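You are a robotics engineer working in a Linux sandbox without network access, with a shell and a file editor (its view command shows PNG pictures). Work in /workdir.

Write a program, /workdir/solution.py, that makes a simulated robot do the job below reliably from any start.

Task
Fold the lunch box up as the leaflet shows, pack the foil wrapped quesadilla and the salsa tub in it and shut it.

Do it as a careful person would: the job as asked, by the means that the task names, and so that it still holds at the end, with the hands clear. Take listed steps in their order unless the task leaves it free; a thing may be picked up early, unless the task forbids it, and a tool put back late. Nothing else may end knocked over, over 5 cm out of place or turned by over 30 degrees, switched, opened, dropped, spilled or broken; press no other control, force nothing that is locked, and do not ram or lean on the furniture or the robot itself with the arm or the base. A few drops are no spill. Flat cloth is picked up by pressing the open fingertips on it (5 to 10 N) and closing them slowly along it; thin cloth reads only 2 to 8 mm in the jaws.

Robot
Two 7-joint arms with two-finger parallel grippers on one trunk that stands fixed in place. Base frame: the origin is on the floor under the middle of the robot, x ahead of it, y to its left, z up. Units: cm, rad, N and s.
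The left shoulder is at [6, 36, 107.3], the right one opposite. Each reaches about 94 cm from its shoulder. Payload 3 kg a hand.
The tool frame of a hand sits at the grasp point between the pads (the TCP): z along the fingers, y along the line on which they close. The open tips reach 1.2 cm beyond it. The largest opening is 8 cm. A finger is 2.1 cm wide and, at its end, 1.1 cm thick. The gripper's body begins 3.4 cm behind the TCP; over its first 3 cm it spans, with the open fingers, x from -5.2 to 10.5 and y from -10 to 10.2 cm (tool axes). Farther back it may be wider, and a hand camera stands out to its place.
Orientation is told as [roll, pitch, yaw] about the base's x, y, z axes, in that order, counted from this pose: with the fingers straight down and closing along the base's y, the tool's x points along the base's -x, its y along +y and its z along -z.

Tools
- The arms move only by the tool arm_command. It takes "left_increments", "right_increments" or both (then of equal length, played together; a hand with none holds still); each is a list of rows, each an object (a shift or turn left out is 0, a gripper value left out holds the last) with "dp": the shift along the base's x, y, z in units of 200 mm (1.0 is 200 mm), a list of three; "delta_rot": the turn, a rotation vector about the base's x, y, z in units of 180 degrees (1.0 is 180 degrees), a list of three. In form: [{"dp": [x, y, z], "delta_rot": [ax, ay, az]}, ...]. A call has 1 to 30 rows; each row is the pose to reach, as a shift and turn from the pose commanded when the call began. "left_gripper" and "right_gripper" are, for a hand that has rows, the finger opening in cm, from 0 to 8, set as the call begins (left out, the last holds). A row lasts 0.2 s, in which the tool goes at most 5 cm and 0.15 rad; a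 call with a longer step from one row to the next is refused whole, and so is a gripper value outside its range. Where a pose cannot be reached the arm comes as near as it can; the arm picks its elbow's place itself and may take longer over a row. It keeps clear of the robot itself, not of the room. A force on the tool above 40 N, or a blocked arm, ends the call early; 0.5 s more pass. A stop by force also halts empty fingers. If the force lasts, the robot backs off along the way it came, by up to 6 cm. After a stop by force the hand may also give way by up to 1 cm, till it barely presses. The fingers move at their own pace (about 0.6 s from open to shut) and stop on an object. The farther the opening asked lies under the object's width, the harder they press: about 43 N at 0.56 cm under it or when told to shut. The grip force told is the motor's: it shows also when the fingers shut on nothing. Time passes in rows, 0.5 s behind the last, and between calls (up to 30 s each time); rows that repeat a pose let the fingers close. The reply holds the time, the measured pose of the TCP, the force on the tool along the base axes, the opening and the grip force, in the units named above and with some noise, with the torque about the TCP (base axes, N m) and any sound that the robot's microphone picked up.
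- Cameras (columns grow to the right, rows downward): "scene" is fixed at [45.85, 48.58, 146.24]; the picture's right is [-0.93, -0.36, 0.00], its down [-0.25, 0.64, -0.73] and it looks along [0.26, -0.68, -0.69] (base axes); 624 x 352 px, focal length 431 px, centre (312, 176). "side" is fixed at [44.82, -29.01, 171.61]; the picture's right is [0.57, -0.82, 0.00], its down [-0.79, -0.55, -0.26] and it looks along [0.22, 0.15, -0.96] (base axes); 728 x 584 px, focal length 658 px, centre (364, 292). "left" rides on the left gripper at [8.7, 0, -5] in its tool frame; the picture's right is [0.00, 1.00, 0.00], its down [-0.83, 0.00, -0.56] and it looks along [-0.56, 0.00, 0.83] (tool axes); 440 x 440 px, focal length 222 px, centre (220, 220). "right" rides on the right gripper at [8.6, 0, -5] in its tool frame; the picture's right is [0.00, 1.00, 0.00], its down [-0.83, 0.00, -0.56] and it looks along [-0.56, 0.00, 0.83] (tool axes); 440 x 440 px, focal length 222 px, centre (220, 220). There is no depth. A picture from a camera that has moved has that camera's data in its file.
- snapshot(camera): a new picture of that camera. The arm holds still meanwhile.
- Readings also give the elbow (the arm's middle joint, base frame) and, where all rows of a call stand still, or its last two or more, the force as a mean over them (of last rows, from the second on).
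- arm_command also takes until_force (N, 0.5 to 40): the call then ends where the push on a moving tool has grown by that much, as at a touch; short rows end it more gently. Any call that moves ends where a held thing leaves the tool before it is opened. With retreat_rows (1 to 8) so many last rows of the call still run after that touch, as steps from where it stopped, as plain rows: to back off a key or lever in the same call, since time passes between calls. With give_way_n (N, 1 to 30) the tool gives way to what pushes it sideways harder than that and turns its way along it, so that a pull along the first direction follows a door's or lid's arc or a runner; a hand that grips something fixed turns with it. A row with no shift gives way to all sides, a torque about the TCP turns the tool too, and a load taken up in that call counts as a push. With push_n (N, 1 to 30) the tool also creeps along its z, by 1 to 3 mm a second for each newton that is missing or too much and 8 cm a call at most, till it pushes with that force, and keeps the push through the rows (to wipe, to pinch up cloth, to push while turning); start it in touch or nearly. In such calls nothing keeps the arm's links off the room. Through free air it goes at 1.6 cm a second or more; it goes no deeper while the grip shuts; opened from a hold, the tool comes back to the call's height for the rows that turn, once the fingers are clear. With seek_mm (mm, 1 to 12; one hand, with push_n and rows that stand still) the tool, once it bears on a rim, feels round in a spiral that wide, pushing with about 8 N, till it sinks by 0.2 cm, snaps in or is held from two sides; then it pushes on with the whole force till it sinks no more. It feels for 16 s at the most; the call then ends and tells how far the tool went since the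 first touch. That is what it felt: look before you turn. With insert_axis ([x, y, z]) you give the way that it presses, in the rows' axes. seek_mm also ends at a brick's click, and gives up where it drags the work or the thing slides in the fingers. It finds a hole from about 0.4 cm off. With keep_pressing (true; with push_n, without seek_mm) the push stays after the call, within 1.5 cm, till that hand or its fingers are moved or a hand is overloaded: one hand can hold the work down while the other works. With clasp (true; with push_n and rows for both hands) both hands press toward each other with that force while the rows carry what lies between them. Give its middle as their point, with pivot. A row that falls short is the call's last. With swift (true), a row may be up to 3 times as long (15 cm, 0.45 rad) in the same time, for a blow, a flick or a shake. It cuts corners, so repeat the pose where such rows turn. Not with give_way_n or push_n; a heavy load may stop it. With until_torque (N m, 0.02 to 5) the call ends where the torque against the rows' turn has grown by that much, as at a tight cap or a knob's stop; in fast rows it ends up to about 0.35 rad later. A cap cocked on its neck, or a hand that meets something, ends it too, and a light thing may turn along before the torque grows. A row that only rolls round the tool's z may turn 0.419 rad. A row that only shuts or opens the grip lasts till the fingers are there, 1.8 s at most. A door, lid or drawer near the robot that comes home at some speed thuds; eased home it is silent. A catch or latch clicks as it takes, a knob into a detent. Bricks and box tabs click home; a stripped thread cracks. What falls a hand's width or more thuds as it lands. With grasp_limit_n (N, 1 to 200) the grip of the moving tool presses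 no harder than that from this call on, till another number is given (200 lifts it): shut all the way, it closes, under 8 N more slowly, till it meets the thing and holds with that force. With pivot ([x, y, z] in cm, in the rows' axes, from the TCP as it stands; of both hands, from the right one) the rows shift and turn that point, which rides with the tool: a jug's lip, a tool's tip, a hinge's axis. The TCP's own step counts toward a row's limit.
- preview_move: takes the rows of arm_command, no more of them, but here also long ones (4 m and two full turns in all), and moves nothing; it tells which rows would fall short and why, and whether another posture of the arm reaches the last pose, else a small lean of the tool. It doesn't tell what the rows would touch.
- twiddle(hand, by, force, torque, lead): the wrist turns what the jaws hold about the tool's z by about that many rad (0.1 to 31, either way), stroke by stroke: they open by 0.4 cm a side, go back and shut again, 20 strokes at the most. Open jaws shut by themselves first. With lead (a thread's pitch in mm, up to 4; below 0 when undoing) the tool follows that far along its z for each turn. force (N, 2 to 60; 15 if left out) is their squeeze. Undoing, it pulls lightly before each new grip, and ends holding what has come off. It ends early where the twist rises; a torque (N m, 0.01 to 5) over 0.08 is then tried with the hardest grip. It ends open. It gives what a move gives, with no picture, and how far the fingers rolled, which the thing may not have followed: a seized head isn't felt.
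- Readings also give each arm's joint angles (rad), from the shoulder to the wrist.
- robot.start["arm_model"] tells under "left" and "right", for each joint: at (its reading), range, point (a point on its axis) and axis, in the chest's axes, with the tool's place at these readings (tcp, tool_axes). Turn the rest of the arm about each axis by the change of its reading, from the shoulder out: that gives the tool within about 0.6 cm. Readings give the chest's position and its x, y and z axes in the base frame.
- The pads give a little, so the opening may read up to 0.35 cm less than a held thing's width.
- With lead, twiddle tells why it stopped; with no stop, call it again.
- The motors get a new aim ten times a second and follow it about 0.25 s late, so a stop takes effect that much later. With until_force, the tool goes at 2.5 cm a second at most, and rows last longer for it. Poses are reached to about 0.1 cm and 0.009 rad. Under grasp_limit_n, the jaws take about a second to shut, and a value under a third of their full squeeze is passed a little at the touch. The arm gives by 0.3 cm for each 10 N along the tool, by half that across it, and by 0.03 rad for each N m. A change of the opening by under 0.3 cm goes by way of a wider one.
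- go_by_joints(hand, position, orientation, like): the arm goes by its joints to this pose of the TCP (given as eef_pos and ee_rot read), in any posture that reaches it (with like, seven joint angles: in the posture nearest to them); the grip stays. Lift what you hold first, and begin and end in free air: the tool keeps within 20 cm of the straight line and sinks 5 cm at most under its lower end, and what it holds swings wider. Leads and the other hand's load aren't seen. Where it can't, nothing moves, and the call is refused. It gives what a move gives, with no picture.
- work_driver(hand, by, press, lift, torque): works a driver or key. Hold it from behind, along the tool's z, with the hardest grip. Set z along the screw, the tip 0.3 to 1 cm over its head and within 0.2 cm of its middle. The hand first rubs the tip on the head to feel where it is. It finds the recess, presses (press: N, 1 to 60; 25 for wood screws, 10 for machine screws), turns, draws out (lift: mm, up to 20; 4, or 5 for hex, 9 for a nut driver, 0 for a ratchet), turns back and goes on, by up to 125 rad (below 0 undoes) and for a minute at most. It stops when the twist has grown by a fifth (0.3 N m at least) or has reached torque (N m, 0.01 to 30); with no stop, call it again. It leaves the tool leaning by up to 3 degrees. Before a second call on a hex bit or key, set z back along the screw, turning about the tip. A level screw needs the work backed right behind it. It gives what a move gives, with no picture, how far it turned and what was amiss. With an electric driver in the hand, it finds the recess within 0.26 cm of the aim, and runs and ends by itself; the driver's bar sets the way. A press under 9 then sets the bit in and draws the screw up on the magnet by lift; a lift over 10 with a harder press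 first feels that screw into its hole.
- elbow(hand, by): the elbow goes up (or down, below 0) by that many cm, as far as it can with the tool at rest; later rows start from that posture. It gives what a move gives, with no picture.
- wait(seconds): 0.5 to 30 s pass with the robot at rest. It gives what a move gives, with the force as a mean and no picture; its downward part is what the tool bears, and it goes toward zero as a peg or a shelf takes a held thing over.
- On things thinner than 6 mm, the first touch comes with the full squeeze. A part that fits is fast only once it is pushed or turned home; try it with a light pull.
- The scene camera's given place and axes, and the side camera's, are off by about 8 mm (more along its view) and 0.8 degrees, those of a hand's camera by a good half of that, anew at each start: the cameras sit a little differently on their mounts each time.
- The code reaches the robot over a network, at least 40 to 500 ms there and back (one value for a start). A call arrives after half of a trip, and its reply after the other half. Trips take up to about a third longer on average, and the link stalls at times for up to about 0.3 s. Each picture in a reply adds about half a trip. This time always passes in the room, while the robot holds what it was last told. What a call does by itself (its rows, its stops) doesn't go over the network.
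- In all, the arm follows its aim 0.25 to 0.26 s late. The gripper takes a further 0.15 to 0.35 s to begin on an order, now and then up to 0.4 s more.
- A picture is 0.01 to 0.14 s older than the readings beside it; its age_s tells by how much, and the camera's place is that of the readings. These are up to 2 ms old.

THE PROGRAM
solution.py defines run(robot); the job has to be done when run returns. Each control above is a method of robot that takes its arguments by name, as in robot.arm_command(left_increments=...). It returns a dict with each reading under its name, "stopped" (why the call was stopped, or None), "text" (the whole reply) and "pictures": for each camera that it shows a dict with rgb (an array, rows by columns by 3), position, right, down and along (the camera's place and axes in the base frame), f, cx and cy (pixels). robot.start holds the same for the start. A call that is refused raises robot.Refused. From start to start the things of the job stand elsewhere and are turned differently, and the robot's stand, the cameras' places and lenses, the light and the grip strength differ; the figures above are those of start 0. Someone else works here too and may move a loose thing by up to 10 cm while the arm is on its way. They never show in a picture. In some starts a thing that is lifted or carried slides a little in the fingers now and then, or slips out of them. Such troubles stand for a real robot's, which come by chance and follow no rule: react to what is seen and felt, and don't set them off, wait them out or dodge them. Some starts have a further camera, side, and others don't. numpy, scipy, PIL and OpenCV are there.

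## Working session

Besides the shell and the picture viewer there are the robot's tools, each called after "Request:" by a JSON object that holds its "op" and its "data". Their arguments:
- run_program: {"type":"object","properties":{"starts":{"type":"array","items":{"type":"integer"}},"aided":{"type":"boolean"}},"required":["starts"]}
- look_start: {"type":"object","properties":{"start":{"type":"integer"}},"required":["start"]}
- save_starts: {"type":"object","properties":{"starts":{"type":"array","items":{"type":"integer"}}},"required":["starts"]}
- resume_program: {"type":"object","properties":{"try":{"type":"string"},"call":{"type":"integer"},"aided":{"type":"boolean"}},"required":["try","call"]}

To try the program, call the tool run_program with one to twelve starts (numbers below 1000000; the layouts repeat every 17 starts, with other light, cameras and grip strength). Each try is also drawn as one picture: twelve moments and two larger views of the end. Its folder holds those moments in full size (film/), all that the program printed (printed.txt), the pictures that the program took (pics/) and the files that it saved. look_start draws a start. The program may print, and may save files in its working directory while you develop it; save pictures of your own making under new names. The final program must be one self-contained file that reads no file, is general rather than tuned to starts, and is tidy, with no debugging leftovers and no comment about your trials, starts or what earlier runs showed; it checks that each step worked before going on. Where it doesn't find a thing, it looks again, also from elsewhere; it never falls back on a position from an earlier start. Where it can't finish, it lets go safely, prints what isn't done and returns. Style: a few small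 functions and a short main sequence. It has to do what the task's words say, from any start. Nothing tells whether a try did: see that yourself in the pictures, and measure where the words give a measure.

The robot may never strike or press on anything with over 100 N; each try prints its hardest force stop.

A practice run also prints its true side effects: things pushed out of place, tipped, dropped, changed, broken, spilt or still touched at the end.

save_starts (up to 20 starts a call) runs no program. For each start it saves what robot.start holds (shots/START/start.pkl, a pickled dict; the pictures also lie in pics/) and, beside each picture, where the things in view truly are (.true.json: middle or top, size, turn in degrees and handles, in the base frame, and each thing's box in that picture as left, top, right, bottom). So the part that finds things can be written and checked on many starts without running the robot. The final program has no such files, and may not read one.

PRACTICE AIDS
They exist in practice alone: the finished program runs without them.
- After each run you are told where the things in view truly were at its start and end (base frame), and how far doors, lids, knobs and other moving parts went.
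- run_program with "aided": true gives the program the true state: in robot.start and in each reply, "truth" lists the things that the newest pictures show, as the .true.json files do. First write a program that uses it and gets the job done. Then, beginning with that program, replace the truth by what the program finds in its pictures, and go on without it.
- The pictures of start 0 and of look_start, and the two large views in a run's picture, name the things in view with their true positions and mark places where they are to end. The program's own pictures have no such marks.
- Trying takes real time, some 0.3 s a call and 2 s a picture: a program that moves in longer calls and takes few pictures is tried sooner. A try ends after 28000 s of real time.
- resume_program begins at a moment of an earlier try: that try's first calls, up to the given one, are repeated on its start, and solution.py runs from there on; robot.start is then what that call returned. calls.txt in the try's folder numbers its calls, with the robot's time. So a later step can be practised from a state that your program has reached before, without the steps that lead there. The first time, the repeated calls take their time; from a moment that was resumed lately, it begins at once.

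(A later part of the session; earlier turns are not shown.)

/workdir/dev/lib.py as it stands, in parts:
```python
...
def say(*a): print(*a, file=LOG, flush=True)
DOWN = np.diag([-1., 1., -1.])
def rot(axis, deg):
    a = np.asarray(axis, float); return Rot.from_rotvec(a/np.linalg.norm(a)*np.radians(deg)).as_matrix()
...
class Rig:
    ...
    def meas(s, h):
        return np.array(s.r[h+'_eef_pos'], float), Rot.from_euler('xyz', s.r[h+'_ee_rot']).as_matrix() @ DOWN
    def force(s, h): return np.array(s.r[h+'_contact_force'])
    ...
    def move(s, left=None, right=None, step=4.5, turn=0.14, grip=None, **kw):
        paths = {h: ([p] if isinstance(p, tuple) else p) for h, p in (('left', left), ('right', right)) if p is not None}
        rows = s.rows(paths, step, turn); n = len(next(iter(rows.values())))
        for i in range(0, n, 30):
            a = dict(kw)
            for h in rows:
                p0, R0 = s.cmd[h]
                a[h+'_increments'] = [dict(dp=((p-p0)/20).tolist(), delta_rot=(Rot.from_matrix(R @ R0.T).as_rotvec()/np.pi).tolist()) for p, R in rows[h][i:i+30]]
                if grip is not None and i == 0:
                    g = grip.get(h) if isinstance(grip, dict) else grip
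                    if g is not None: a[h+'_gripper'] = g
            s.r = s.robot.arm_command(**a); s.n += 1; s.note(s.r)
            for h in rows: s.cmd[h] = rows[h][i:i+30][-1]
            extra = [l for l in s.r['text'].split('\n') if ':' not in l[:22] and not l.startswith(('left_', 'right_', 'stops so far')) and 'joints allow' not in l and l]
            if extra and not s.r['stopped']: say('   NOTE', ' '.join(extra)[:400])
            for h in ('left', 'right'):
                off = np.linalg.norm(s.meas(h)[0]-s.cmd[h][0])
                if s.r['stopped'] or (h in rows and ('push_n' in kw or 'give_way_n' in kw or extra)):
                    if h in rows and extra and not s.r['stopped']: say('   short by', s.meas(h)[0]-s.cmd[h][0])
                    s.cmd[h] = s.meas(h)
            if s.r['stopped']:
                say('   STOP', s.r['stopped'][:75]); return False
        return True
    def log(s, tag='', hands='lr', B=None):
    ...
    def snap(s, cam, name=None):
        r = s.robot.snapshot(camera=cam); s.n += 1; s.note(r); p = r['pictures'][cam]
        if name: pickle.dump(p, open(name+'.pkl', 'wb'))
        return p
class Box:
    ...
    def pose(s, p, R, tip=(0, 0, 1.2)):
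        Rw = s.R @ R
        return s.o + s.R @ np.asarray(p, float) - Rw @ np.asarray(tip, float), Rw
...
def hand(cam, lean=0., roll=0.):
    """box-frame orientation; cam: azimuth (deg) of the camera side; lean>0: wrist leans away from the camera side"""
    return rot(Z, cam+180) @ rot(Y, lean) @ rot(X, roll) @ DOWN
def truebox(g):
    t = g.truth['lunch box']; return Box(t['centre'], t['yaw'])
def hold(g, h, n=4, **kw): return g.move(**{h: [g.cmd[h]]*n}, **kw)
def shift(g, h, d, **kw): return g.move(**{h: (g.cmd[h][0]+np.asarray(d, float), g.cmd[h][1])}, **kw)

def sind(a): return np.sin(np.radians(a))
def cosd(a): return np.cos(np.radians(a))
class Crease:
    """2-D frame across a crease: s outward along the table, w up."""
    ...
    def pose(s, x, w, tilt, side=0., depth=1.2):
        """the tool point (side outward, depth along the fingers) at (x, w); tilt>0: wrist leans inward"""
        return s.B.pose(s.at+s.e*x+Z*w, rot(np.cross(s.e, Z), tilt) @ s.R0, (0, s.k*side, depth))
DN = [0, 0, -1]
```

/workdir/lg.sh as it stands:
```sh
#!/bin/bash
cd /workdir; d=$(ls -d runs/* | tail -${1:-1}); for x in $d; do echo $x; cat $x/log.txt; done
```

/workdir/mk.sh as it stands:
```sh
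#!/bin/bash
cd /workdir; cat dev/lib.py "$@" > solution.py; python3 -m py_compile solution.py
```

```bash
cd /workdir; sed -i "s/s.r\['stopped'\]\[:75\]/s.r['stopped'][:400]/" dev/lib.py; cat > dev/e6.py <<'E'
def info(g, h, C):
    p, R = g.meas(h); e = C.B.R @ C.e
    say('     tilt %.2f' % np.degrees(np.arcsin(R[:, 2] @ e)), 'torque %.2f' % (np.array(g.r[h+'_wrist_torque']) @ np.cross(e, Z)), 'gf', g.r[h+'_grasp_force'], 't', g.r['time_s'])
def run(robot):
    g = Rig(robot); B = truebox(g); h = 'right'; r = 4.93
    C = Crease(B, (3, -5.27), (0, -1), 0)
    g.log('start', 'r', B); info(g, h, C)
    hold(g, h, 3); g.log('hold', 'r', B); info(g, h, C)
    gap = g.r[h+'_finger_gap']; d = gap-r
    p, R = g.cmd[h]; q = p+R @ np.array([0, -C.k*(gap/2+1.1), 1.2]); ax = C.B.R @ np.cross(C.e, Z)
    for f in [.4, .8, 1.2, 1.6, 2, 2.5, 3, 4, 5, 6, 8, 10]:
        gp = d*cosd(f)+np.sqrt(r*r-min(r*0.8, (d+1.1)*sind(f))**2)
        R1 = rot(ax, f) @ R
        ok = g.move(right=(q-R1 @ np.array([0, -C.k*(gp/2+1.1), 1.2]), R1)); g.log('rolled', h[0], B=C.B); info(g, h, C)
        if not ok: say(g.r['text']); break
E
./mk.sh dev/e6.py
```

```text
(no output)
```

Request:
{"op": "resume_program", "data": {"try": "runs/021_start14", "call": 6, "aided": true}}

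```text
start 14: the program ran to its end; ended at 22 s after 4 calls; force stops 1, the hardest at 40 N; side effects: lunch is still touched; picture: runs/022_start14/film.png
truly, at the start (base frame, cm): lunch box middle [46.8, -7.0, 74.1], turned -74.0 degrees; foil wrapped quesadilla middle [40.9, -37.6, 74.8], turned -6.0 degrees; lunch box inside top [47.2, -6.9, 74.3], turned -74.0 degrees; salsa tub middle [51.3, -33.1, 75.0], turned -116.0 degrees; lunch box left wall top middle [43.0, 6.3, 74.1], turned to 0.0 degrees (shut 90.0, open 0.0); lunch box left outer wall middle [43.8, 3.5, 74.1], turned to -0.0 degrees (shut 90.0, open 0.0); lunch box left inner wall middle [42.2, 9.0, 74.1], turned to 0.0 degrees (shut 90.0, open 0.0); lunch box left front ear middle [36.6, 0.8, 74.1], turned to -0.0 degrees (shut 90.0, open 0.0); lunch box right inner wall middle [51.4, -22.9, 74.1], turned to 0.0 degrees (shut 90.0, open 0.0); lunch box left back ear middle [51.3, 5.0, 74.1], turned to 0.0 degrees (shut 90.0, open 0.0); lunch box right wall top middle [50.7, -20.2, 74.1], turned to 0.0 degrees (shut 90.0, open 0.0); lunch box right front ear middle [42.3, -19.0, 74.1], turned to -0.0 degrees (shut 90.0, open 0.0); lunch box front wall middle [39.4, -9.1, 74.1], turned to 0.0 degrees (shut 90.0, open 0.0); green lid middle [41.8, 21.2, 75.2], turned 90.0 degrees; lunch box right outer wall middle [49.9, -17.4, 74.1], turned to -0.0 degrees (shut 90.0, open 0.0); lunch box back wall middle [54.3, -4.8, 74.1], turned to -0.0 degrees (shut 90.0, open 0.0)
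truly, at the end (base frame, cm): lunch box middle [47.5, -6.8, 74.2], turned -74.0 degrees; foil wrapped quesadilla middle [40.9, -37.6, 74.8], turned -6.0 degrees; lunch box inside top [47.8, -6.7, 74.3], turned -74.0 degrees; salsa tub middle [51.3, -33.1, 75.0], turned -116.0 degrees; lunch box front wall middle [40.0, -9.0, 74.2], turned to 1.2 degrees (shut 90.0, open 0.0); lunch box right front ear middle [43.0, -18.8, 74.2], turned to 0.0 degrees (shut 90.0, open 0.0); lunch box right outer wall middle [50.5, -17.3, 74.2], turned to 0.0 degrees (shut 90.0, open 0.0); lunch box right wall top middle [51.3, -20.0, 74.2], turned to -0.0 degrees (shut 90.0, open 0.0); lunch box left front ear middle [37.2, 0.9, 74.2], turned to 0.0 degrees (shut 90.0, open 0.0); lunch box back wall middle [55.0, -4.6, 74.2], turned to 0.0 degrees (shut 90.0, open 0.0); lunch box right inner wall middle [52.1, -22.7, 74.2], turned to -0.0 degrees (shut 90.0, open 0.0); lunch box left outer wall middle [44.4, 3.7, 74.2], turned to 0.0 degrees (shut 90.0, open 0.0); lunch box right back ear middle [57.7, -14.5, 74.2], turned to 0.0 degrees (shut 90.0, open 0.0); lunch box left wall top middle [43.6, 6.4, 74.2], turned to -0.0 degrees (shut 90.0, open 0.0); lunch box left back ear middle [51.9, 5.2, 74.2], turned to 0.1 degrees (shut 90.0, open 0.0); lunch box left inner wall middle [42.8, 9.1, 74.2], turned to -0.0 degrees (shut 90.0, open 0.0)
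truly, parts that move: lunch box left wall top turns from 90 (shut) to 0 (open) degrees: 0 at the start, 0 to 0 on the way, -0 at the end; lunch box left outer wall turns from 90 (shut) to 0 (open) degrees: -0 at the start, -0 to -0 on the way, 0 at the end; lunch box left inner wall turns from 90 (shut) to 0 (open) degrees: 0 at the start, 0 to 0 on the way, -0 at the end; lunch box left front ear turns from 90 (shut) to 0 (open) degrees: -0 at the start, -0 to -0 on the way, 0 at the end; lunch box right inner wall turns from 90 (shut) to 0 (open) degrees: 0 at the start, 0 to 0 on the way, -0 at the end; lunch box left back ear turns from 90 (shut) to 0 (open) degrees: 0 at the start, 0 to 0.1 on the way, 0.1 at the end; lunch box right wall top turns from 90 (shut) to 0 (open) degrees: 0 at the start, 0 to 0 on the way, -0 at the end; lunch box right front ear turns from 90 (shut) to 0 (open) degrees: -0 at the start, -0 to -0 on the way, 0 at the end
```

```bash
cd /workdir; ./lg.sh
```

```text
runs/022_start14
[0] start: r[2.99 -6.36 1.35] F[-0.8 -2.4 14.7] g7.90 |  @47.3,-6.8,-74
     tilt -1.72 torque -0.44 gf 5.2 t 17.2
[1] hold: r[2.99 -6.36 1.35] F[-0.5 -2.7 15.4] g7.90 |  @47.3,-6.8,-74
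     tilt -1.72 torque -0.41 gf 5.7 t 18.5
[2] rolled: r[2.99 -6.35 1.37] F[0.1 -4.2 14.7] g7.90 | FW=1 @47.3,-6.8,-74
     tilt -1.32 torque -0.59 gf 5.5 t 19.3
[3] rolled: r[2.99 -6.37 1.42] F[0.3 -3.2 13.3] g7.90 | FW=1 @47.3,-6.8,-74
     tilt -0.92 torque -0.50 gf 5.1 t 20.2
   STOP stopped in row 1 (right hand): the force on the tool passed its limit at 40 N (the readings are from after the stop); the commanded pose is now the measured one
[4] rolled: r[2.99 -6.36 1.46] F[-0.1 0.1 0.2] g7.75 | FW=1 @47.5,-6.8,-74
     tilt -0.80 torque 0.00 gf 0.1 t 21.4
time_s: 21.4
left_eef_pos: [44.99, 24.98, 99.78]
left_ee_rot: [0.0, 0.0, 0.0]
left_contact_force: [-0.1, 0.2, -0.3]
left_wrist_torque: [-0.02, 0.07, 0.01]
left_finger_gap: 8.03
left_grasp_force: 0.0
left_joint angles: [-0.229, -0.375, 0.51, 2.623, 0.237, 0.864, 0.096]
left_elbow: [2.0, 30.91, 139.37]
right_eef_pos: [42.01, -11.43, 75.46]
right_ee_rot: [-0.014, 0.002, 1.848]
right_contact_force: [0.1, 0.1, 0.2]
right_wrist_torque: [0.0, 0.0, 0.01]
right_finger_gap: 7.75
right_grasp_force: 0.1
right_joint angles: [0.459, 0.428, 0.087, 2.559, -0.274, 0.15, -1.04]
right_elbow: [23.92, -26.15, 132.54]
right joints allow a turn about the tool's z of: [4.189, -3.316]
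chest position: [0.04, -0.0, 107.31]
chest axes: [[1.0, 0.0, -0.0002], [0.0, 1.0, 0.0], [0.0002, 0.0, 1.0]]
stops so far: 1, the hardest at 40 N
stopped in row 1 (right hand): the force on the tool passed its limit at 40 N (the readings are from after the stop); the commanded pose is now the measured one
```

```bash
cd /workdir; sed -i "s/s.r\['stopped'\]\[:400\]/s.r['stopped'][:80]/" dev/lib.py; cat >> dev/lib.py <<'E'
def info(g, h, C):
    p, R = g.meas(h); e = C.B.R @ C.e
    say('     tilt %.2f' % np.degrees(np.arcsin(R[:, 2] @ e)), 'torque %.2f' % (np.array(g.r[h+'_wrist_torque']) @ np.cross(e, Z)), 'gf', g.r[h+'_grasp_force'], 't', g.r['time_s'])
E
cat > dev/e6.py <<'E'
def run(robot):
    g = Rig(robot); B = truebox(g); h = 'right'
    g.move(left=(np.array([45, 25, 100.]), DOWN))
    for P in (8, 16):
      for test in ('in.5', 'out.5', 'in2', 'out2', 'close.5', 'lim8', 'lim5'):
        B = truebox(g); C = Crease(B, (3, -5.27), (0, -1), 0)
        g.move(right=[C.pose(-6, 2, 5, -4), C.pose(-6, 0.6, 5, -4)], grip=8, grasp_limit_n=200)
        hold(g, h, 5, push_n=P); F = g.force(h)[2]
        e = B.R @ C.e
        if test[:2] in ('in', 'ou'):
            sp = float(test.lstrip('inout')); ok = shift(g, h, e*(1 if test[0] == 'o' else -1), step=sp/5)
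        elif test == 'close.5': ok = hold(g, h, 3, grip=7.5)
        else: ok = hold(g, h, 3, grip=5, grasp_limit_n=int(test[3:]))
        g.log(f'P{P} F{F} {test} {ok}', 'r', B); 
        shift(g, h, Z*1.5)
E
./mk.sh dev/e6.py
```

```text
(no output)
```

Request:
{"op": "run_program", "data": {"starts": [14], "aided": true}}

```text
start 14: the program ran to its end; ended at 88 s after 57 calls; force stops 3, the hardest at 40 N; side effects: none; picture: runs/023_start14/film.png
truly, at the start (base frame, cm): lunch box middle [46.8, -7.0, 74.1], turned -74.0 degrees; foil wrapped quesadilla middle [40.9, -37.6, 74.8], turned -6.0 degrees; lunch box inside top [47.2, -6.9, 74.3], turned -74.0 degrees; salsa tub middle [51.3, -33.1, 75.0], turned -116.0 degrees; lunch box left wall top middle [43.0, 6.3, 74.1], turned to 0.0 degrees (shut 90.0, open 0.0); lunch box left outer wall middle [43.8, 3.5, 74.1], turned to -0.0 degrees (shut 90.0, open 0.0); lunch box left inner wall middle [42.2, 9.0, 74.1], turned to 0.0 degrees (shut 90.0, open 0.0); lunch box left front ear middle [36.6, 0.8, 74.1], turned to -0.0 degrees (shut 90.0, open 0.0); lunch box right inner wall middle [51.4, -22.9, 74.1], turned to 0.0 degrees (shut 90.0, open 0.0); lunch box left back ear middle [51.3, 5.0, 74.1], turned to 0.0 degrees (shut 90.0, open 0.0); lunch box right wall top middle [50.7, -20.2, 74.1], turned to 0.0 degrees (shut 90.0, open 0.0); lunch box right front ear middle [42.3, -19.0, 74.1], turned to -0.0 degrees (shut 90.0, open 0.0); lunch box front wall middle [39.4, -9.1, 74.1], turned to 0.0 degrees (shut 90.0, open 0.0); green lid middle [41.8, 21.2, 75.2], turned 90.0 degrees; lunch box right outer wall middle [49.9, -17.4, 74.1], turned to -0.0 degrees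 (shut 90.0, open 0.0); lunch box back wall middle [54.3, -4.8, 74.1], turned to -0.0 degrees (shut 90.0, open 0.0)
truly, at the end (base frame, cm): lunch box middle [44.4, -7.0, 74.1], turned -75.0 degrees; foil wrapped quesadilla middle [40.9, -37.6, 74.8], turned -6.0 degrees; lunch box inside top [44.7, -6.9, 74.3], turned -75.0 degrees; salsa tub middle [51.3, -33.1, 75.0], turned -116.0 degrees; lunch box front wall middle [36.9, -9.1, 74.2], turned to 0.1 degrees (shut 90.0, open 0.0); lunch box right outer wall middle [47.3, -17.5, 74.2], turned to 0.3 degrees (shut 90.0, open 0.0); lunch box right front ear middle [39.7, -18.9, 74.2], turned to 0.0 degrees (shut 90.0, open 0.0); lunch box right wall top middle [48.0, -20.3, 74.2], turned to -0.0 degrees (shut 90.0, open 0.0); lunch box back wall middle [51.9, -4.9, 74.2], turned to 0.0 degrees (shut 90.0, open 0.0); lunch box right back ear middle [54.5, -14.9, 74.2], turned to 0.0 degrees (shut 90.0, open 0.0); lunch box right inner wall middle [48.8, -23.0, 74.2], turned to -0.0 degrees (shut 90.0, open 0.0); lunch box left front ear middle [34.2, 0.8, 74.2], turned to -0.0 degrees (shut 90.0, open 0.0); lunch box left outer wall middle [41.5, 3.5, 74.2], turned to 0.0 degrees (shut 90.0, open 0.0); lunch box left wall top middle [40.7, 6.3, 74.2], turned to 0.0 degrees (shut 90.0, open 0.0); lunch box left back ear middle [49.0, 4.9, 74.2], turned to 0.4 degrees (shut 90.0, open 0.0); lunch box lid middle [59.3, -2.9, 74.2], turned to 0.0 degrees (shut 90.0, open 0.0)
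truly, parts that move: lunch box left wall top turns from 90 (shut) to 0 (open) degrees: 0 at the start, 0 to 0 on the way, 0 at the end; lunch box left outer wall turns from 90 (shut) to 0 (open) degrees: -0 at the start, -0 to 0.1 on the way, 0 at the end; lunch box left inner wall turns from 90 (shut) to 0 (open) degrees: 0 at the start, 0 to 0 on the way, 0 at the end; lunch box left front ear turns from 90 (shut) to 0 (open) degrees: -0 at the start, -0 to -0 on the way, -0 at the end; lunch box right inner wall turns from 90 (shut) to 0 (open) degrees: 0 at the start, 0 to 0 on the way, -0 at the end; lunch box left back ear turns from 90 (shut) to 0 (open) degrees: 0 at the start, 0 to 0.4 on the way, 0.4 at the end; lunch box right wall top turns from 90 (shut) to 0 (open) degrees: 0 at the start, 0 to 0 on the way, -0 at the end; lunch box right front ear turns from 90 (shut) to 0 (open) degrees: -0 at the start, -0 to -0 on the way, 0 at the end
```

```bash
cd /workdir; ./lg.sh
```

```text
runs/023_start14
[4] P8 F6.9 in.5 True: r[3.00 -2.18 1.82] F[0.3 -4.8 9.6] g7.93 |  @47.6,-6.7,-73
[8] P8 F10.2 out.5 True: r[3.00 -3.92 1.85] F[0.3 2.7 8.1] g8.01 e[-0.02 0.23 0.00] 0.1d |  @47.0,-6.9,-74
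[12] P8 F7.6 in2 True: r[2.87 -2.29 1.87] F[-1.0 -2.9 7.3] g7.96 |  @47.7,-6.6,-73
[16] P8 F7.1 out2 True: r[2.94 -4.02 1.88] F[0.3 1.5 7.2] g7.98 |  @47.0,-6.7,-74
[20] P8 F7.8 close.5 True: r[2.90 -3.23 1.87] F[1.5 1.5 6.8] g7.48 |  @46.9,-6.7,-74
[24] P8 F9.5 lim8 True: r[2.97 -3.13 1.75] F[0.9 -0.2 7.3] g5.21 |  @46.0,-6.8,-74
[28] P8 F6.9 lim5 True: r[3.04 -3.20 1.77] F[1.2 2.3 4.4] g5.04 |  @45.3,-6.9,-74
   STOP stopped in row 10 (right hand): the force on the tool passed its limit at 40 N (
[32] P16 F14.6 in.5 False: r[2.92 -2.33 1.82] F[-0.4 -0.3 0.8] g8.00 |  @46.0,-6.7,-74
[36] P16 F16.6 out.5 True: r[2.90 -3.86 1.77] F[-0.4 3.2 11.0] g7.97 e[-0.02 0.23 0.02] 0.3d |  @45.5,-6.8,-74
   STOP stopped in row 3 (right hand): the force on the tool passed its limit at 40 N (t
[40] P16 F17.8 in2 False: r[3.16 -2.59 1.91] F[0.1 0.1 0.3] g8.01 |  @45.9,-6.8,-74
[44] P16 F16.9 out2 True: r[2.92 -3.88 1.77] F[1.4 4.0 11.1] g8.00 e[-0.06 0.36 0.00] 0.3d |  @45.4,-6.8,-74
[48] P16 F14.9 close.5 True: r[2.88 -3.07 1.83] F[0.5 -1.8 14.5] g7.46 |  @45.2,-6.9,-74
[52] P16 F15.5 lim8 True: r[3.09 -2.95 1.76] F[2.1 2.1 13.7] g5.07 e[-0.02 0.29 -0.09] 0.2d |  @44.5,-7.0,-75
   STOP stopped in row 1 (right hand): the force on the tool passed its limit at 40 N (t
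[56] P16 F14.4 lim5 False: r[3.06 -3.18 1.81] F[0.8 -1.0 2.4] g7.46 |  @44.4,-7.0,-75
```

```bash
cd /workdir
cat > dev/drag.py <<'E'
def wrap(a): return (a+180) % 360-180
PAIRS = [((-11, 0), (11, 0))]+[((-k*a, b), (k*c, d)) for k in (1, -1) for a, b, c, d in ((11, -3.5, 11, 3.5), (10.3, -7.5, 10.3, 7.5), (6, -7.5, 5.5, 13), (3, -7.5, 3, 14))]+[((0, -7.3), (0, 15))]
def drag(g, B, T, P=7, gain=1.25):
    a = np.clip(wrap(T.yaw-B.yaw)*gain, -70, 70)
    az = lambda p: B.yaw+np.degrees(np.arctan2(p[0][1]-p[1][1], p[0][0]-p[1][0]))
    pair = min([p[::k] for p in PAIRS for k in (1, -1)], key=lambda p: abs(wrap(az(p)-90+a/2)))
    c = np.array([0, 4., 0]); c0 = B.o+B.R @ c; d = (T.o+T.R @ c-c0)*gain
    def at(f, w):
        Bf = Box(c0+d*f-rot(Z, B.yaw+a*f) @ c, B.yaw+a*f)
        return {h: Bf.pose((*p, w), hand(az(pair)-B.yaw+k)) for h, p, k in zip(('left', 'right'), pair, (0, 180))}
    g.move(**at(0, 6), grip=0); g.move(**at(0, 0.7), step=2)
    g.move(**{h: [g.cmd[h]]*5 for h in g.cmd}, push_n=P); g.log('pressed')
    w = {h: g.cmd[h][0][2]-at(0, 0)[h][0][2] for h in g.cmd}
    g.move(**{h: [at(f, w[h])[h] for f in np.linspace(0, 1, 8)[1:]] for h in g.cmd}, step=1.0); g.log(f'dragged {a:.0f} {d}')
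    g.move(**{h: (g.cmd[h][0]+Z*6, g.cmd[h][1]) for h in g.cmd})
def place(g, T):
    for i in range(6):
        B = truebox(g)
        if abs(wrap(T.yaw-B.yaw)) < 4 and np.linalg.norm(T.o-B.o) < 1.5: break
        drag(g, B, T)
E
cat > dev/e7.py <<'E'
def run(robot):
    g = Rig(robot); B = truebox(g)
    place(g, Box((42 if B.o[0] < 50 else 52, -10), -90))
E
./mk.sh dev/drag.py dev/e7.py
```

```text
(no output)
```

Request:
{"op": "run_program", "data": {"starts": [14,9], "aided": true}}

```text
start 14: the program ran to its end; ended at 11 s after 5 calls; force stops 0; side effects: none; picture: runs/024_start14/film.png
truly, at the start (base frame, cm): lunch box middle [46.8, -7.0, 74.1], turned -74.0 degrees; foil wrapped quesadilla middle [40.9, -37.6, 74.8], turned -6.0 degrees; lunch box inside top [47.2, -6.9, 74.3], turned -74.0 degrees; salsa tub middle [51.3, -33.1, 75.0], turned -116.0 degrees; lunch box left wall top middle [43.0, 6.3, 74.1], turned to 0.0 degrees (shut 90.0, open 0.0); lunch box left outer wall middle [43.8, 3.5, 74.1], turned to -0.0 degrees (shut 90.0, open 0.0); lunch box left inner wall middle [42.2, 9.0, 74.1], turned to 0.0 degrees (shut 90.0, open 0.0); lunch box left front ear middle [36.6, 0.8, 74.1], turned to -0.0 degrees (shut 90.0, open 0.0); lunch box right inner wall middle [51.4, -22.9, 74.1], turned to 0.0 degrees (shut 90.0, open 0.0); lunch box left back ear middle [51.3, 5.0, 74.1], turned to 0.0 degrees (shut 90.0, open 0.0); lunch box right wall top middle [50.7, -20.2, 74.1], turned to 0.0 degrees (shut 90.0, open 0.0); lunch box right front ear middle [42.3, -19.0, 74.1], turned to -0.0 degrees (shut 90.0, open 0.0); lunch box front wall middle [39.4, -9.1, 74.1], turned to 0.0 degrees (shut 90.0, open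 0.0); green lid middle [41.8, 21.2, 75.2], turned 90.0 degrees; lunch box right outer wall middle [49.9, -17.4, 74.1], turned to -0.0 degrees (shut 90.0, open 0.0); lunch box back wall middle [54.3, -4.8, 74.1], turned to -0.0 degrees (shut 90.0, open 0.0)
truly, at the end (base frame, cm): lunch box middle [41.7, -10.5, 74.2], turned -91.0 degrees; foil wrapped quesadilla middle [40.9, -37.6, 74.8], turned -6.0 degrees; lunch box inside top [42.1, -10.5, 74.3], turned -91.0 degrees; salsa tub middle [51.3, -33.1, 75.0], turned -116.0 degrees; lunch box left outer wall middle [41.8, 0.4, 74.2], turned to -0.0 degrees (shut 90.0, open 0.0); lunch box right outer wall middle [41.6, -21.4, 74.2], turned to -0.0 degrees (shut 90.0, open 0.0); lunch box left wall top middle [41.8, 3.3, 74.2], turned to 0.3 degrees (shut 90.0, open 0.0); lunch box right wall top middle [41.5, -24.3, 74.2], turned to 0.4 degrees (shut 90.0, open 0.0); lunch box left inner wall middle [41.8, 6.1, 74.2], turned to -0.0 degrees (shut 90.0, open 0.0); lunch box right inner wall middle [41.5, -27.1, 74.2], turned to -0.0 degrees (shut 90.0, open 0.0); lunch box right front ear middle [33.9, -20.7, 74.2], turned to 0.1 degrees (shut 90.0, open 0.0); lunch box left front ear middle [34.1, -0.2, 74.2], turned to 0.0 degrees (shut 90.0, open 0.0); lunch box left back ear middle [49.4, -0.3, 74.2], turned to 0.1 degrees (shut 90.0, open 0.0); lunch box right back ear middle [49.2, -20.9, 74.2], turned to 0.1 degrees (shut 90.0, open 0.0); lunch box front wall middle [33.9, -10.5, 74.2], turned to 0.1 degrees (shut 90.0, open 0.0); lunch box back wall middle [49.5, -10.6, 74.2], turned to 0.0 degrees (shut 90.0, open 0.0)
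truly, parts that move: lunch box left wall top turns from 90 (shut) to 0 (open) degrees: 0 at the start, 0 to 0.3 on the way, 0.3 at the end; lunch box left outer wall turns from 90 (shut) to 0 (open) degrees: -0 at the start, -0 to -0 on the way, -0 at the end; lunch box left inner wall turns from 90 (shut) to 0 (open) degrees: 0 at the start, 0 to 0 on the way, -0 at the end; lunch box left front ear turns from 90 (shut) to 0 (open) degrees: -0 at the start, -0 to -0 on the way, 0 at the end; lunch box right inner wall turns from 90 (shut) to 0 (open) degrees: 0 at the start, 0 to 0 on the way, -0 at the end; lunch box left back ear turns from 90 (shut) to 0 (open) degrees: 0 at the start, 0 to 0.1 on the way, 0.1 at the end; lunch box right wall top turns from 90 (shut) to 0 (open) degrees: 0 at the start, 0 to 0.4 on the way, 0.4 at the end; lunch box right front ear turns from 90 (shut) to 0 (open) degrees: -0 at the start, -0 to 0.1 on the way, 0.1 at the end

start 9: the program ran to its end; ended at 40 s after 20 calls; force stops 3, the hardest at 40 N; side effects: none; picture: runs/024_start9/film.png
truly, at the start (base frame, cm): lunch box middle [46.2, -4.6, 74.1], turned 165.0 degrees; foil wrapped quesadilla middle [49.2, -40.2, 74.8], turned -174.0 degrees; lunch box inside top [46.1, -5.0, 74.3], turned 165.0 degrees; salsa tub middle [39.8, -37.4, 75.0], turned 174.0 degrees; lunch box tuck flap middle [40.2, -26.5, 74.1], turned to -0.0 degrees (shut 90.0, open 0.0); lunch box lid middle [42.1, -19.5, 74.1], turned to -0.0 degrees (shut 90.0, open 0.0); lunch box left lid wing middle [50.8, -22.0, 74.1], turned to 0.0 degrees (shut 90.0, open 0.0); lunch box left front ear middle [58.2, 0.0, 74.1], turned to -0.0 degrees (shut 90.0, open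 0.0); lunch box leaflet middle [82.4, -6.4, 87.3], turned -85.0 degrees; lunch box right lid wing middle [33.4, -17.2, 74.1], turned to 0.0 degrees (shut 90.0, open 0.0); lunch box left wall top middle [59.5, -8.3, 74.1], turned to 0.0 degrees (shut 90.0, open 0.0); lunch box left outer wall middle [56.7, -7.5, 74.1], turned to -0.0 degrees (shut 90.0, open 0.0); lunch box left inner wall middle [62.2, -9.0, 74.1], turned to 0.0 degrees (shut 90.0, open 0.0); lunch box front wall middle [48.3, 2.9, 74.1], turned to 0.0 degrees (shut 90.0, open 0.0); lunch box back wall middle [44.1, -12.1, 74.1], turned to -0.0 degrees (shut 90.0, open 0.0); lunch box left back ear middle [54.1, -14.7, 74.1], turned to 0.0 degrees (shut 90.0, open 0.0)
truly, at the end (base frame, cm): lunch box middle [42.0, -10.1, 74.2], turned -89.0 degrees; foil wrapped quesadilla middle [49.2, -40.2, 74.8], turned -174.0 degrees; lunch box inside top [42.4, -10.1, 74.3], turned -89.0 degrees; salsa tub middle [39.8, -37.4, 75.0], turned 174.0 degrees; lunch box right back ear middle [50.0, -20.2, 74.2], turned to -0.0 degrees (shut 90.0, open 0.0); lunch box left front ear middle [34.1, -0.1, 74.2], turned to -0.0 degrees (shut 90.0, open 0.0); lunch box right outer wall middle [42.3, -21.0, 74.2], turned to -0.0 degrees (shut 90.0, open 0.0); lunch box right wall top middle [42.4, -23.9, 74.2], turned to 0.5 degrees (shut 90.0, open 0.0); lunch box left outer wall middle [41.8, 0.8, 74.2], turned to -0.0 degrees (shut 90.0, open 0.0); lunch box left wall top middle [41.7, 3.7, 74.2], turned to 0.6 degrees (shut 90.0, open 0.0); lunch box right inner wall middle [42.5, -26.7, 74.2], turned to -0.0 degrees (shut 90.0, open 0.0); lunch box left inner wall middle [41.6, 6.5, 74.2], turned to 0.0 degrees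 (shut 90.0, open 0.0); lunch box front wall middle [34.3, -10.3, 74.2], turned to 0.0 degrees (shut 90.0, open 0.0); lunch box right lid wing middle [57.8, -18.8, 74.2], turned to 0.5 degrees (shut 90.0, open 0.0); lunch box back wall middle [49.9, -9.9, 74.2], turned to 0.0 degrees (shut 90.0, open 0.0); lunch box right front ear middle [34.6, -20.6, 74.2], turned to 0.2 degrees (shut 90.0, open 0.0)
truly, parts that move: lunch box tuck flap turns from 90 (shut) to 0 (open) degrees: -0 at the start, -0 to 0.3 on the way, 0.3 at the end; lunch box lid turns from 90 (shut) to 0 (open) degrees: -0 at the start, -0 to 0.1 on the way, 0 at the end; lunch box left lid wing turns from 90 (shut) to 0 (open) degrees: 0 at the start, 0 to 0.4 on the way, 0.4 at the end; lunch box left front ear turns from 90 (shut) to 0 (open) degrees: -0 at the start, -0.1 to 0.2 on the way, -0 at the end; lunch box right lid wing turns from 90 (shut) to 0 (open) degrees: 0 at the start, 0 to 0.5 on the way, 0.5 at the end; lunch box left wall top turns from 90 (shut) to 0 (open) degrees: 0 at the start, 0 to 0.6 on the way, 0.6 at the end; lunch box left outer wall turns from 90 (shut) to 0 (open) degrees: -0 at the start, -0 to 0.1 on the way, -0 at the end; lunch box left inner wall turns from 90 (shut) to 0 (open) degrees: 0 at the start, 0 to 0 on the way, 0 at the end
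```

```bash
cd /workdir; ./lg.sh 2
```

```text
runs/024_start14
[3] pressed: l[43.77 3.49 75.49] F[-2.0 1.7 8.4] g0.00 r[50.01 -17.49 75.49] F[-2.3 -2.3 7.4] g0.00 |  @46.8,-7.0,-74
[4] dragged -20 [-5.81 -5.13  0.  ]: l[41.59 0.22 75.48] F[1.4 3.0 10.7] g0.00 r[40.09 -21.63 75.49] F[0.8 1.3 5.4] g0.00 |  @41.7,-10.5,-91
runs/024_start9
[3] pressed: l[51.02 1.71 75.51] F[-2.7 2.3 7.2] g0.00 r[39.71 -17.46 75.50] F[-2.3 -0.7 5.7] g0.00 |  @46.2,-4.6,165
   STOP stopped in row 10 (right hand): the force on the tool passed its limit at 40 N (
[4] dragged 70 [ 1.04 -1.92  0.  ]: l[45.52 2.73 75.51] F[3.5 0.8 0.5] g0.00 r[45.25 -19.80 75.49] F[-1.1 -0.5 2.3] g0.97 |  @46.2,-5.1,180
[8] pressed: l[52.23 2.46 75.51] F[-1.6 1.0 4.9] g0.00 r[40.77 -18.06 75.49] F[-0.2 -2.5 5.4] g0.02 |  @46.3,-5.1,180
   STOP stopped in row 9 (right hand): the force on the tool passed its limit at 40 N (t
[9] dragged 70 [-0.37 -1.13  0.  ]: l[46.90 3.39 75.50] F[-2.4 -0.2 4.3] g0.00 r[44.82 -19.88 75.52] F[0.6 -1.5 -0.6] g0.02 |  @46.6,-5.8,-169
[13] pressed: l[55.30 3.53 75.49] F[-0.6 1.7 6.8] g0.00 r[38.07 -15.14 75.50] F[-1.0 -1.6 5.7] g0.02 |  @46.6,-5.8,-169
   STOP stopped in row 13 (left hand): the force on the tool passed its limit at 40 N (t
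[14] dragged 70 [-1.7  -0.34  0.  ]: l[44.84 5.44 75.51] F[0.4 0.8 -0.1] g1.25 r[42.20 -19.92 75.50] F[-0.2 -1.0 -0.8] g0.02 |  @45.0,-7.1,-144
[18] pressed: l[51.85 2.14 75.48] F[-3.1 1.5 7.5] g0.04 r[38.19 -16.42 75.49] F[-1.1 -0.7 7.1] g0.02 |  @45.0,-7.1,-144
[19] dragged 68 [-1.69  0.42  0.  ]: l[35.80 -0.88 75.48] F[1.8 2.8 8.2] g0.04 r[47.65 -20.77 75.50] F[-3.8 -0.8 9.3] g0.02 | LWT=1 @42.1,-10.1,-89
```

```bash
cd /workdir; cat > dev/e8.py <<'E'
def run(robot):
    g = Rig(robot); B = truebox(g); h = 'right'
    C = Crease(B, (0, -5.27), (0, 1), 0); r = 30.22
    H = hand(-90, -15)
    g.move(left=B.pose((0, -7.5, 6), H), right=C.pose(r+0.8, 6, -3, 4), grip={'left': 0, 'right': 8})
    g.move(left=B.pose((0, -7.5, 1), H), right=C.pose(r+0.8, 1, -3, 4))
    g.move(right=[C.pose(r+0.8, 0.15, -3, 4), C.pose(r-0.4, 0.15, -3, 4)], step=0.5); g.log('touched', B=B)
    hold(g, 'left', 6, push_n=20, keep_pressing=True, insert_axis=DN); g.log('held', B=B)
    C = Crease(B, (0, -5.27-0.4), (0, 1), 0)
    for d in (0.1, 0.2, 0.3):
        g.move(right=[C.pose(r-d, 0.15, -3, 4)]*4); g.log(f'in {d}', B=B)
    for a in (1, 2, 4, 8, 15, 25, 40, 60):
        d = 0.3+0.4*min(1, a/20)
        a0 = {1:0,2:1,4:2,8:4,15:8,25:15,40:25,60:40}[a]
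        path = [C.pose((r-0.3-0.4*min(1, x/20))*cosd(x), 0.15+r*sind(x)-min(1, x/40), -3, 4) for x in np.linspace(a0, a, 5)[1:]]
        g.move(right=path+path[-1:]*2, step=2); g.log(f'a {a}', B=B)
    g.snap('scene')
E
./mk.sh dev/drag.py dev/e8.py
```

```text
(no output)
```

Request:
{"op": "resume_program", "data": {"try": "runs/024_start14", "call": 5, "aided": true}}

```text
start 14: the program ran to its end; ended at 39 s after 16 calls; force stops 1, the hardest at 40 N; side effects: lunch front is still touched; picture: runs/025_start14/film.png
truly, at the start (base frame, cm): lunch box middle [46.8, -7.0, 74.1], turned -74.0 degrees; foil wrapped quesadilla middle [40.9, -37.6, 74.8], turned -6.0 degrees; lunch box inside top [47.2, -6.9, 74.3], turned -74.0 degrees; salsa tub middle [51.3, -33.1, 75.0], turned -116.0 degrees; lunch box left wall top middle [43.0, 6.3, 74.1], turned to 0.0 degrees (shut 90.0, open 0.0); lunch box left outer wall middle [43.8, 3.5, 74.1], turned to -0.0 degrees (shut 90.0, open 0.0); lunch box left inner wall middle [42.2, 9.0, 74.1], turned to 0.0 degrees (shut 90.0, open 0.0); lunch box left front ear middle [36.6, 0.8, 74.1], turned to -0.0 degrees (shut 90.0, open 0.0); lunch box right inner wall middle [51.4, -22.9, 74.1], turned to 0.0 degrees (shut 90.0, open 0.0); lunch box left back ear middle [51.3, 5.0, 74.1], turned to 0.0 degrees (shut 90.0, open 0.0); lunch box right wall top middle [50.7, -20.2, 74.1], turned to 0.0 degrees (shut 90.0, open 0.0); lunch box right front ear middle [42.3, -19.0, 74.1], turned to -0.0 degrees (shut 90.0, open 0.0); lunch box front wall middle [39.4, -9.1, 74.1], turned to 0.0 degrees (shut 90.0, open 0.0); green lid middle [41.8, 21.2, 75.2], turned 90.0 degrees; lunch box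 right outer wall middle [49.9, -17.4, 74.1], turned to -0.0 degrees (shut 90.0, open 0.0); lunch box back wall middle [54.3, -4.8, 74.1], turned to -0.0 degrees (shut 90.0, open 0.0)
truly, at the end (base frame, cm): lunch box middle [41.2, -10.5, 74.2], turned -90.0 degrees; foil wrapped quesadilla middle [40.9, -37.6, 74.8], turned -6.0 degrees; lunch box inside top [41.6, -10.5, 74.3], turned -90.0 degrees; salsa tub middle [51.3, -33.1, 75.0], turned -116.0 degrees; lunch box front wall middle [33.4, -10.5, 74.1], turned to 0.0 degrees (shut 90.0, open 0.0); lunch box right front ear middle [33.6, -20.8, 74.2], turned to 0.1 degrees (shut 90.0, open 0.0); lunch box left front ear middle [33.5, -0.3, 74.2], turned to 0.0 degrees (shut 90.0, open 0.0); lunch box right outer wall middle [41.2, -21.4, 74.2], turned to 0.0 degrees (shut 90.0, open 0.0); lunch box left outer wall middle [41.2, 0.4, 74.2], turned to 0.0 degrees (shut 90.0, open 0.0); lunch box back wall middle [49.0, -10.5, 74.2], turned to -0.0 degrees (shut 90.0, open 0.0); lunch box right wall top middle [41.2, -24.3, 74.2], turned to 0.4 degrees (shut 90.0, open 0.0); lunch box left wall top middle [41.1, 3.3, 74.2], turned to 0.4 degrees (shut 90.0, open 0.0); lunch box right back ear middle [48.9, -20.7, 74.2], turned to 0.1 degrees (shut 90.0, open 0.0); lunch box right inner wall middle [41.3, -27.1, 74.2], turned to -0.0 degrees (shut 90.0, open 0.0); lunch box left back ear middle [48.8, -0.2, 74.2], turned to 0.1 degrees (shut 90.0, open 0.0); lunch box left inner wall middle [41.1, 6.1, 74.2], turned to -0.0 degrees (shut 90.0, open 0.0)
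truly, parts that move: lunch box left wall top turns from 90 (shut) to 0 (open) degrees: 0 at the start, 0 to 0.4 on the way, 0.4 at the end; lunch box left outer wall turns from 90 (shut) to 0 (open) degrees: -0 at the start, -0 to 0.1 on the way, 0 at the end; lunch box left inner wall turns from 90 (shut) to 0 (open) degrees: 0 at the start, 0 to 0 on the way, -0 at the end; lunch box left front ear turns from 90 (shut) to 0 (open) degrees: -0 at the start, -0 to 0.1 on the way, 0 at the end; lunch box right inner wall turns from 90 (shut) to 0 (open) degrees: 0 at the start, 0 to 0 on the way, -0 at the end; lunch box left back ear turns from 90 (shut) to 0 (open) degrees: 0 at the start, 0 to 0.1 on the way, 0.1 at the end; lunch box right wall top turns from 90 (shut) to 0 (open) degrees: 0 at the start, 0 to 0.5 on the way, 0.4 at the end; lunch box right front ear turns from 90 (shut) to 0 (open) degrees: -0 at the start, -0 to 0.1 on the way, 0.1 at the end
```

```bash
cd /workdir; ./lg.sh
```

```text
runs/025_start14
   NOTE left hand out of reach, approached as far as the arm can: row 5 (row 5: the arm would meet the other arm; short by 0.6 cm and 0.07 rad)
   short by [ 4.76  6.75 -0.03]
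   short by [-13.9   -6.52  -0.09]
[3] touched: l[0.10 -7.80 2.39] F[0.3 0.1 0.7] g0.00 e[0.10 0.01 0.23] 0.2d r[0.16 20.93 1.56] F[0.2 0.2 0.2] g8.01 e[0.16 0.31 0.00] 0.4d |  @41.7,-10.5,-90
   STOP stopped in row 3 (left hand): the force on the tool passed its limit at 40 N (th
[4] held: l[0.07 -7.80 1.73] F[-0.3 -0.1 0.4] g0.00 r[0.16 20.92 1.54] F[-0.5 0.4 -0.1] g8.01 |  @41.6,-10.5,-90
[5] in 0.1: l[0.07 -7.81 1.73] F[0.2 -0.2 0.5] g0.00 r[0.01 20.59 1.58] F[-0.4 -1.2 0.7] g8.01 |  @41.3,-10.4,-90
[6] in 0.2: l[0.07 -7.81 1.73] F[0.2 -0.7 0.4] g0.00 r[-0.02 20.51 1.58] F[-0.7 0.7 0.1] g8.01 |  @41.2,-10.4,-90
[7] in 0.3: l[0.07 -7.81 1.73] F[-0.2 -0.7 -0.1] g0.00 r[-0.01 20.41 1.58] F[-0.3 -0.1 0.2] g8.01 |  @41.1,-10.4,-90
[8] a 1: l[0.07 -7.81 1.73] F[-0.1 -0.5 -0.3] g0.00 r[0.02 20.37 2.08] F[-0.1 0.7 0.9] g8.01 |  @41.1,-10.5,-90
[9] a 2: l[0.07 -7.81 1.73] F[-0.2 -0.2 0.8] g0.00 r[0.01 20.27 2.69] F[-0.1 0.1 -0.4] g8.01 |  @41.1,-10.5,-90
[10] a 4: l[0.07 -7.81 1.73] F[-0.8 -0.3 0.9] g0.00 r[-0.11 20.18 3.63] F[0.0 0.2 -0.1] g8.01 |  @41.1,-10.5,-90
[11] a 8: l[0.07 -7.80 1.73] F[-0.9 -0.3 1.2] g0.00 r[-0.03 19.81 5.70] F[-0.4 -0.6 0.2] g8.01 e[-0.03 -0.06 0.14] 0.2d |  @41.1,-10.5,-90
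[12] a 15: l[0.07 -7.81 1.73] F[0.4 -0.5 0.6] g0.00 r[-0.08 18.94 9.24] F[-0.2 0.2 -0.6] g8.01 e[-0.08 -0.07 0.24] 0.2d |  @41.1,-10.5,-90
[13] a 25: l[0.07 -7.81 1.73] F[-0.2 0.0 1.0] g0.00 r[-0.09 17.17 13.90] F[-0.4 -0.2 0.3] g8.01 e[-0.09 0.02 0.20] 0.2d |  @41.2,-10.5,-90
[14] a 40: l[0.07 -7.81 1.73] F[0.1 -0.0 1.2] g0.00 r[-0.30 12.89 19.97] F[0.0 0.3 0.0] g8.01 e[-0.30 -0.12 -0.01] 0.2d |  @41.2,-10.5,-90
[15] a 60: l[0.07 -7.81 1.73] F[-0.5 -0.4 1.6] g0.00 r[-0.03 5.38 26.72] F[0.2 0.1 -0.8] g8.01 e[-0.03 0.22 -0.01] 0.2d |  @41.2,-10.5,-90
```

```bash
cd /workdir; cat >> dev/lib.py <<'E'
def press(g, h, P=20):
    """from just above the card: down to the touch, then as deep as gives P"""
    shift(g, h, -Z*1.5, step=0.2, until_force=5)
    for i in range(3):
        F = g.force(h)[2]
        if abs(F-P) < 3: break
        shift(g, h, -Z*np.clip((P-F)/38, -.6, .6), step=0.2)
E
sed -i "s/if s.r\['stopped'\]:\$/if s.r['stopped']:/; s/say('   STOP', s.r\['stopped'\]\[:80\]); return False/('passed its limit' in s.r['stopped'] or 'until_force' not in kw) and say('   STOP', s.r['stopped'][:80]); return False/" dev/lib.py
cat > dev/e8.py <<'E'
def run(robot):
    g = Rig(robot); B = truebox(g); h = 'right'
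    C = Crease(B, (0, -5.27), (0, 1), 0); r = 30.22
    H = hand(-90, -15)
    g.move(right=C.pose(r+0.8, 6, -3, 4), grip=8)
    g.move(left=B.pose((0, -7.5, 6), H), grip=0)
    g.move(left=B.pose((0, -7.5, 1), H), right=C.pose(r+0.8, 1, -3, 4))
    g.move(right=[C.pose(r+0.8, 0.15, -3, 4), C.pose(r-0.4, 0.15, -3, 4)], step=0.5); g.log('touched', B=B)
    press(g, 'left'); g.log('held', B=B)
    C = Crease(B, (0, -5.27-0.4), (0, 1), 0)
    for d in (0.1, 0.2, 0.3):
        g.move(right=[C.pose(r-d, 0.15, -3, 4)]*4); g.log(f'in {d}', B=B)
    for a in (1, 2, 4, 8, 15, 25, 40, 60):
        d = 0.3+0.4*min(1, a/20)
        a0 = {1:0,2:1,4:2,8:4,15:8,25:15,40:25,60:40}[a]
        path = [C.pose((r-0.3-0.4*min(1, x/20))*cosd(x), 0.15+r*sind(x)-min(1, x/40), -3, 4) for x in np.linspace(a0, a, 5)[1:]]
        g.move(right=path+path[-1:]*2, step=2); g.log(f'a {a}', 'r', B=B)
    g.snap('scene')
E
./mk.sh dev/drag.py dev/e8.py
```

```text
(no output)
```

Request:
{"op": "resume_program", "data": {"try": "runs/024_start14", "call": 5, "aided": true}}

```text
start 14: the program ran to its end; ended at 44 s after 19 calls; force stops 0; side effects: lunch front is still touched; picture: runs/026_start14/film.png
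truly, at the start (base frame, cm): lunch box middle [46.8, -7.0, 74.1], turned -74.0 degrees; foil wrapped quesadilla middle [40.9, -37.6, 74.8], turned -6.0 degrees; lunch box inside top [47.2, -6.9, 74.3], turned -74.0 degrees; salsa tub middle [51.3, -33.1, 75.0], turned -116.0 degrees; lunch box left wall top middle [43.0, 6.3, 74.1], turned to 0.0 degrees (shut 90.0, open 0.0); lunch box left outer wall middle [43.8, 3.5, 74.1], turned to -0.0 degrees (shut 90.0, open 0.0); lunch box left inner wall middle [42.2, 9.0, 74.1], turned to 0.0 degrees (shut 90.0, open 0.0); lunch box left front ear middle [36.6, 0.8, 74.1], turned to -0.0 degrees (shut 90.0, open 0.0); lunch box right inner wall middle [51.4, -22.9, 74.1], turned to 0.0 degrees (shut 90.0, open 0.0); lunch box left back ear middle [51.3, 5.0, 74.1], turned to 0.0 degrees (shut 90.0, open 0.0); lunch box right wall top middle [50.7, -20.2, 74.1], turned to 0.0 degrees (shut 90.0, open 0.0); lunch box right front ear middle [42.3, -19.0, 74.1], turned to -0.0 degrees (shut 90.0, open 0.0); lunch box front wall middle [39.4, -9.1, 74.1], turned to 0.0 degrees (shut 90.0, open 0.0); green lid middle [41.8, 21.2, 75.2], turned 90.0 degrees; lunch box right outer wall middle [49.9, -17.4, 74.1], turned to -0.0 degrees (shut 90.0, open 0.0); lunch box back wall middle [54.3, -4.8, 74.1], turned to -0.0 degrees (shut 90.0, open 0.0)
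truly, at the end (base frame, cm): lunch box middle [41.6, -10.5, 74.2], turned -90.0 degrees; foil wrapped quesadilla middle [40.9, -37.6, 74.8], turned -6.0 degrees; lunch box inside top [42.0, -10.5, 74.3], turned -90.0 degrees; salsa tub middle [51.3, -33.1, 75.0], turned -116.0 degrees; lunch box front wall middle [33.8, -10.5, 74.1], turned to 0.0 degrees (shut 90.0, open 0.0); lunch box right front ear middle [33.9, -20.8, 74.2], turned to 0.1 degrees (shut 90.0, open 0.0); lunch box left front ear middle [34.0, -0.3, 74.2], turned to 0.0 degrees (shut 90.0, open 0.0); lunch box right outer wall middle [41.6, -21.4, 74.2], turned to 0.0 degrees (shut 90.0, open 0.0); lunch box left outer wall middle [41.6, 0.4, 74.2], turned to 0.0 degrees (shut 90.0, open 0.0); lunch box back wall middle [49.4, -10.5, 74.2], turned to -0.0 degrees (shut 90.0, open 0.0); lunch box right wall top middle [41.6, -24.3, 74.2], turned to 0.4 degrees (shut 90.0, open 0.0); lunch box left wall top middle [41.6, 3.3, 74.2], turned to 0.4 degrees (shut 90.0, open 0.0); lunch box right inner wall middle [41.6, -27.2, 74.2], turned to -0.0 degrees (shut 90.0, open 0.0); lunch box right back ear middle [49.3, -20.8, 74.2], turned to 0.1 degrees (shut 90.0, open 0.0); lunch box left inner wall middle [41.6, 6.1, 74.2], turned to -0.0 degrees (shut 90.0, open 0.0); lunch box left back ear middle [49.3, -0.3, 74.2], turned to 0.1 degrees (shut 90.0, open 0.0)
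truly, parts that move: lunch box left wall top turns from 90 (shut) to 0 (open) degrees: 0 at the start, 0 to 0.4 on the way, 0.4 at the end; lunch box left outer wall turns from 90 (shut) to 0 (open) degrees: -0 at the start, -0 to -0 on the way, 0 at the end; lunch box left inner wall turns from 90 (shut) to 0 (open) degrees: 0 at the start, 0 to 0 on the way, -0 at the end; lunch box left front ear turns from 90 (shut) to 0 (open) degrees: -0 at the start, -0 to -0 on the way, 0 at the end; lunch box right inner wall turns from 90 (shut) to 0 (open) degrees: 0 at the start, 0 to 0 on the way, -0 at the end; lunch box left back ear turns from 90 (shut) to 0 (open) degrees: 0 at the start, 0 to 0.1 on the way, 0.1 at the end; lunch box right wall top turns from 90 (shut) to 0 (open) degrees: 0 at the start, 0 to 0.5 on the way, 0.4 at the end; lunch box right front ear turns from 90 (shut) to 0 (open) degrees: -0 at the start, -0 to 0.1 on the way, 0.1 at the end
```

```bash
cd /workdir; ./lg.sh
```

```text
runs/026_start14
[4] touched: l[0.02 -7.61 2.23] F[-0.1 -0.2 -0.4] g0.00 e[0.02 0.20 0.07] 0.3d r[0.10 20.92 1.56] F[0.1 0.4 0.3] g8.01 e[0.10 0.30 0.00] 0.1d |  @41.6,-10.5,-90
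[7] held: l[0.12 -7.59 1.70] F[-5.4 -3.1 17.5] g0.00 e[0.01 0.02 0.71] 0.1d r[0.08 20.90 1.57] F[-0.1 0.0 -0.3] g8.01 |  @41.6,-10.5,-90
[8] in 0.1: l[0.12 -7.59 1.70] F[-6.7 -1.4 17.4] g0.00 e[0.01 0.02 0.71] 0.1d r[0.00 20.85 1.67] F[0.4 4.5 -0.6] g8.01 e[0.00 0.33 0.11] 0.3d |  @41.6,-10.5,-90
[9] in 0.2: l[0.13 -7.60 1.70] F[-5.7 -2.0 17.4] g0.00 e[0.02 0.01 0.71] 0.1d r[-0.02 20.47 1.67] F[1.1 0.5 3.9] g8.01 |  @41.6,-10.5,-90
[10] in 0.3: l[0.13 -7.60 1.70] F[-5.8 -1.5 17.7] g0.00 e[0.02 0.01 0.71] 0.1d r[-0.03 20.41 1.70] F[0.6 1.2 1.7] g8.01 e[-0.03 0.09 0.14] 0.3d |  @41.6,-10.5,-90
[11] a 1: r[-0.11 20.19 2.23] F[-0.0 -0.1 0.8] g8.01 e[-0.11 -0.10 0.17] 0.1d |  @41.6,-10.5,-90
[12] a 2: r[-0.08 20.24 2.69] F[0.3 -0.2 0.7] g8.01 e[-0.08 -0.02 0.13] 0.1d |  @41.6,-10.5,-90
[13] a 4: r[-0.11 20.13 3.69] F[-0.1 1.1 0.3] g8.01 e[-0.11 -0.04 0.12] 0.1d |  @41.6,-10.5,-90
[14] a 8: r[-0.18 19.80 5.57] F[-0.2 -0.3 -0.6] g8.01 e[-0.18 -0.07 0.01] 0.1d |  @41.6,-10.5,-90
[15] a 15: r[-0.09 18.95 8.98] F[0.6 0.5 0.1] g8.01 |  @41.6,-10.5,-90
[16] a 25: r[-0.06 17.11 13.82] F[-0.1 -0.2 0.4] g8.01 |  @41.6,-10.5,-90
[17] a 40: r[0.07 13.01 20.00] F[-0.6 0.4 -0.2] g8.01 |  @41.6,-10.5,-90
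[18] a 60: r[-0.08 5.13 26.76] F[0.0 0.4 0.5] g8.01 |  @41.6,-10.5,-90
```

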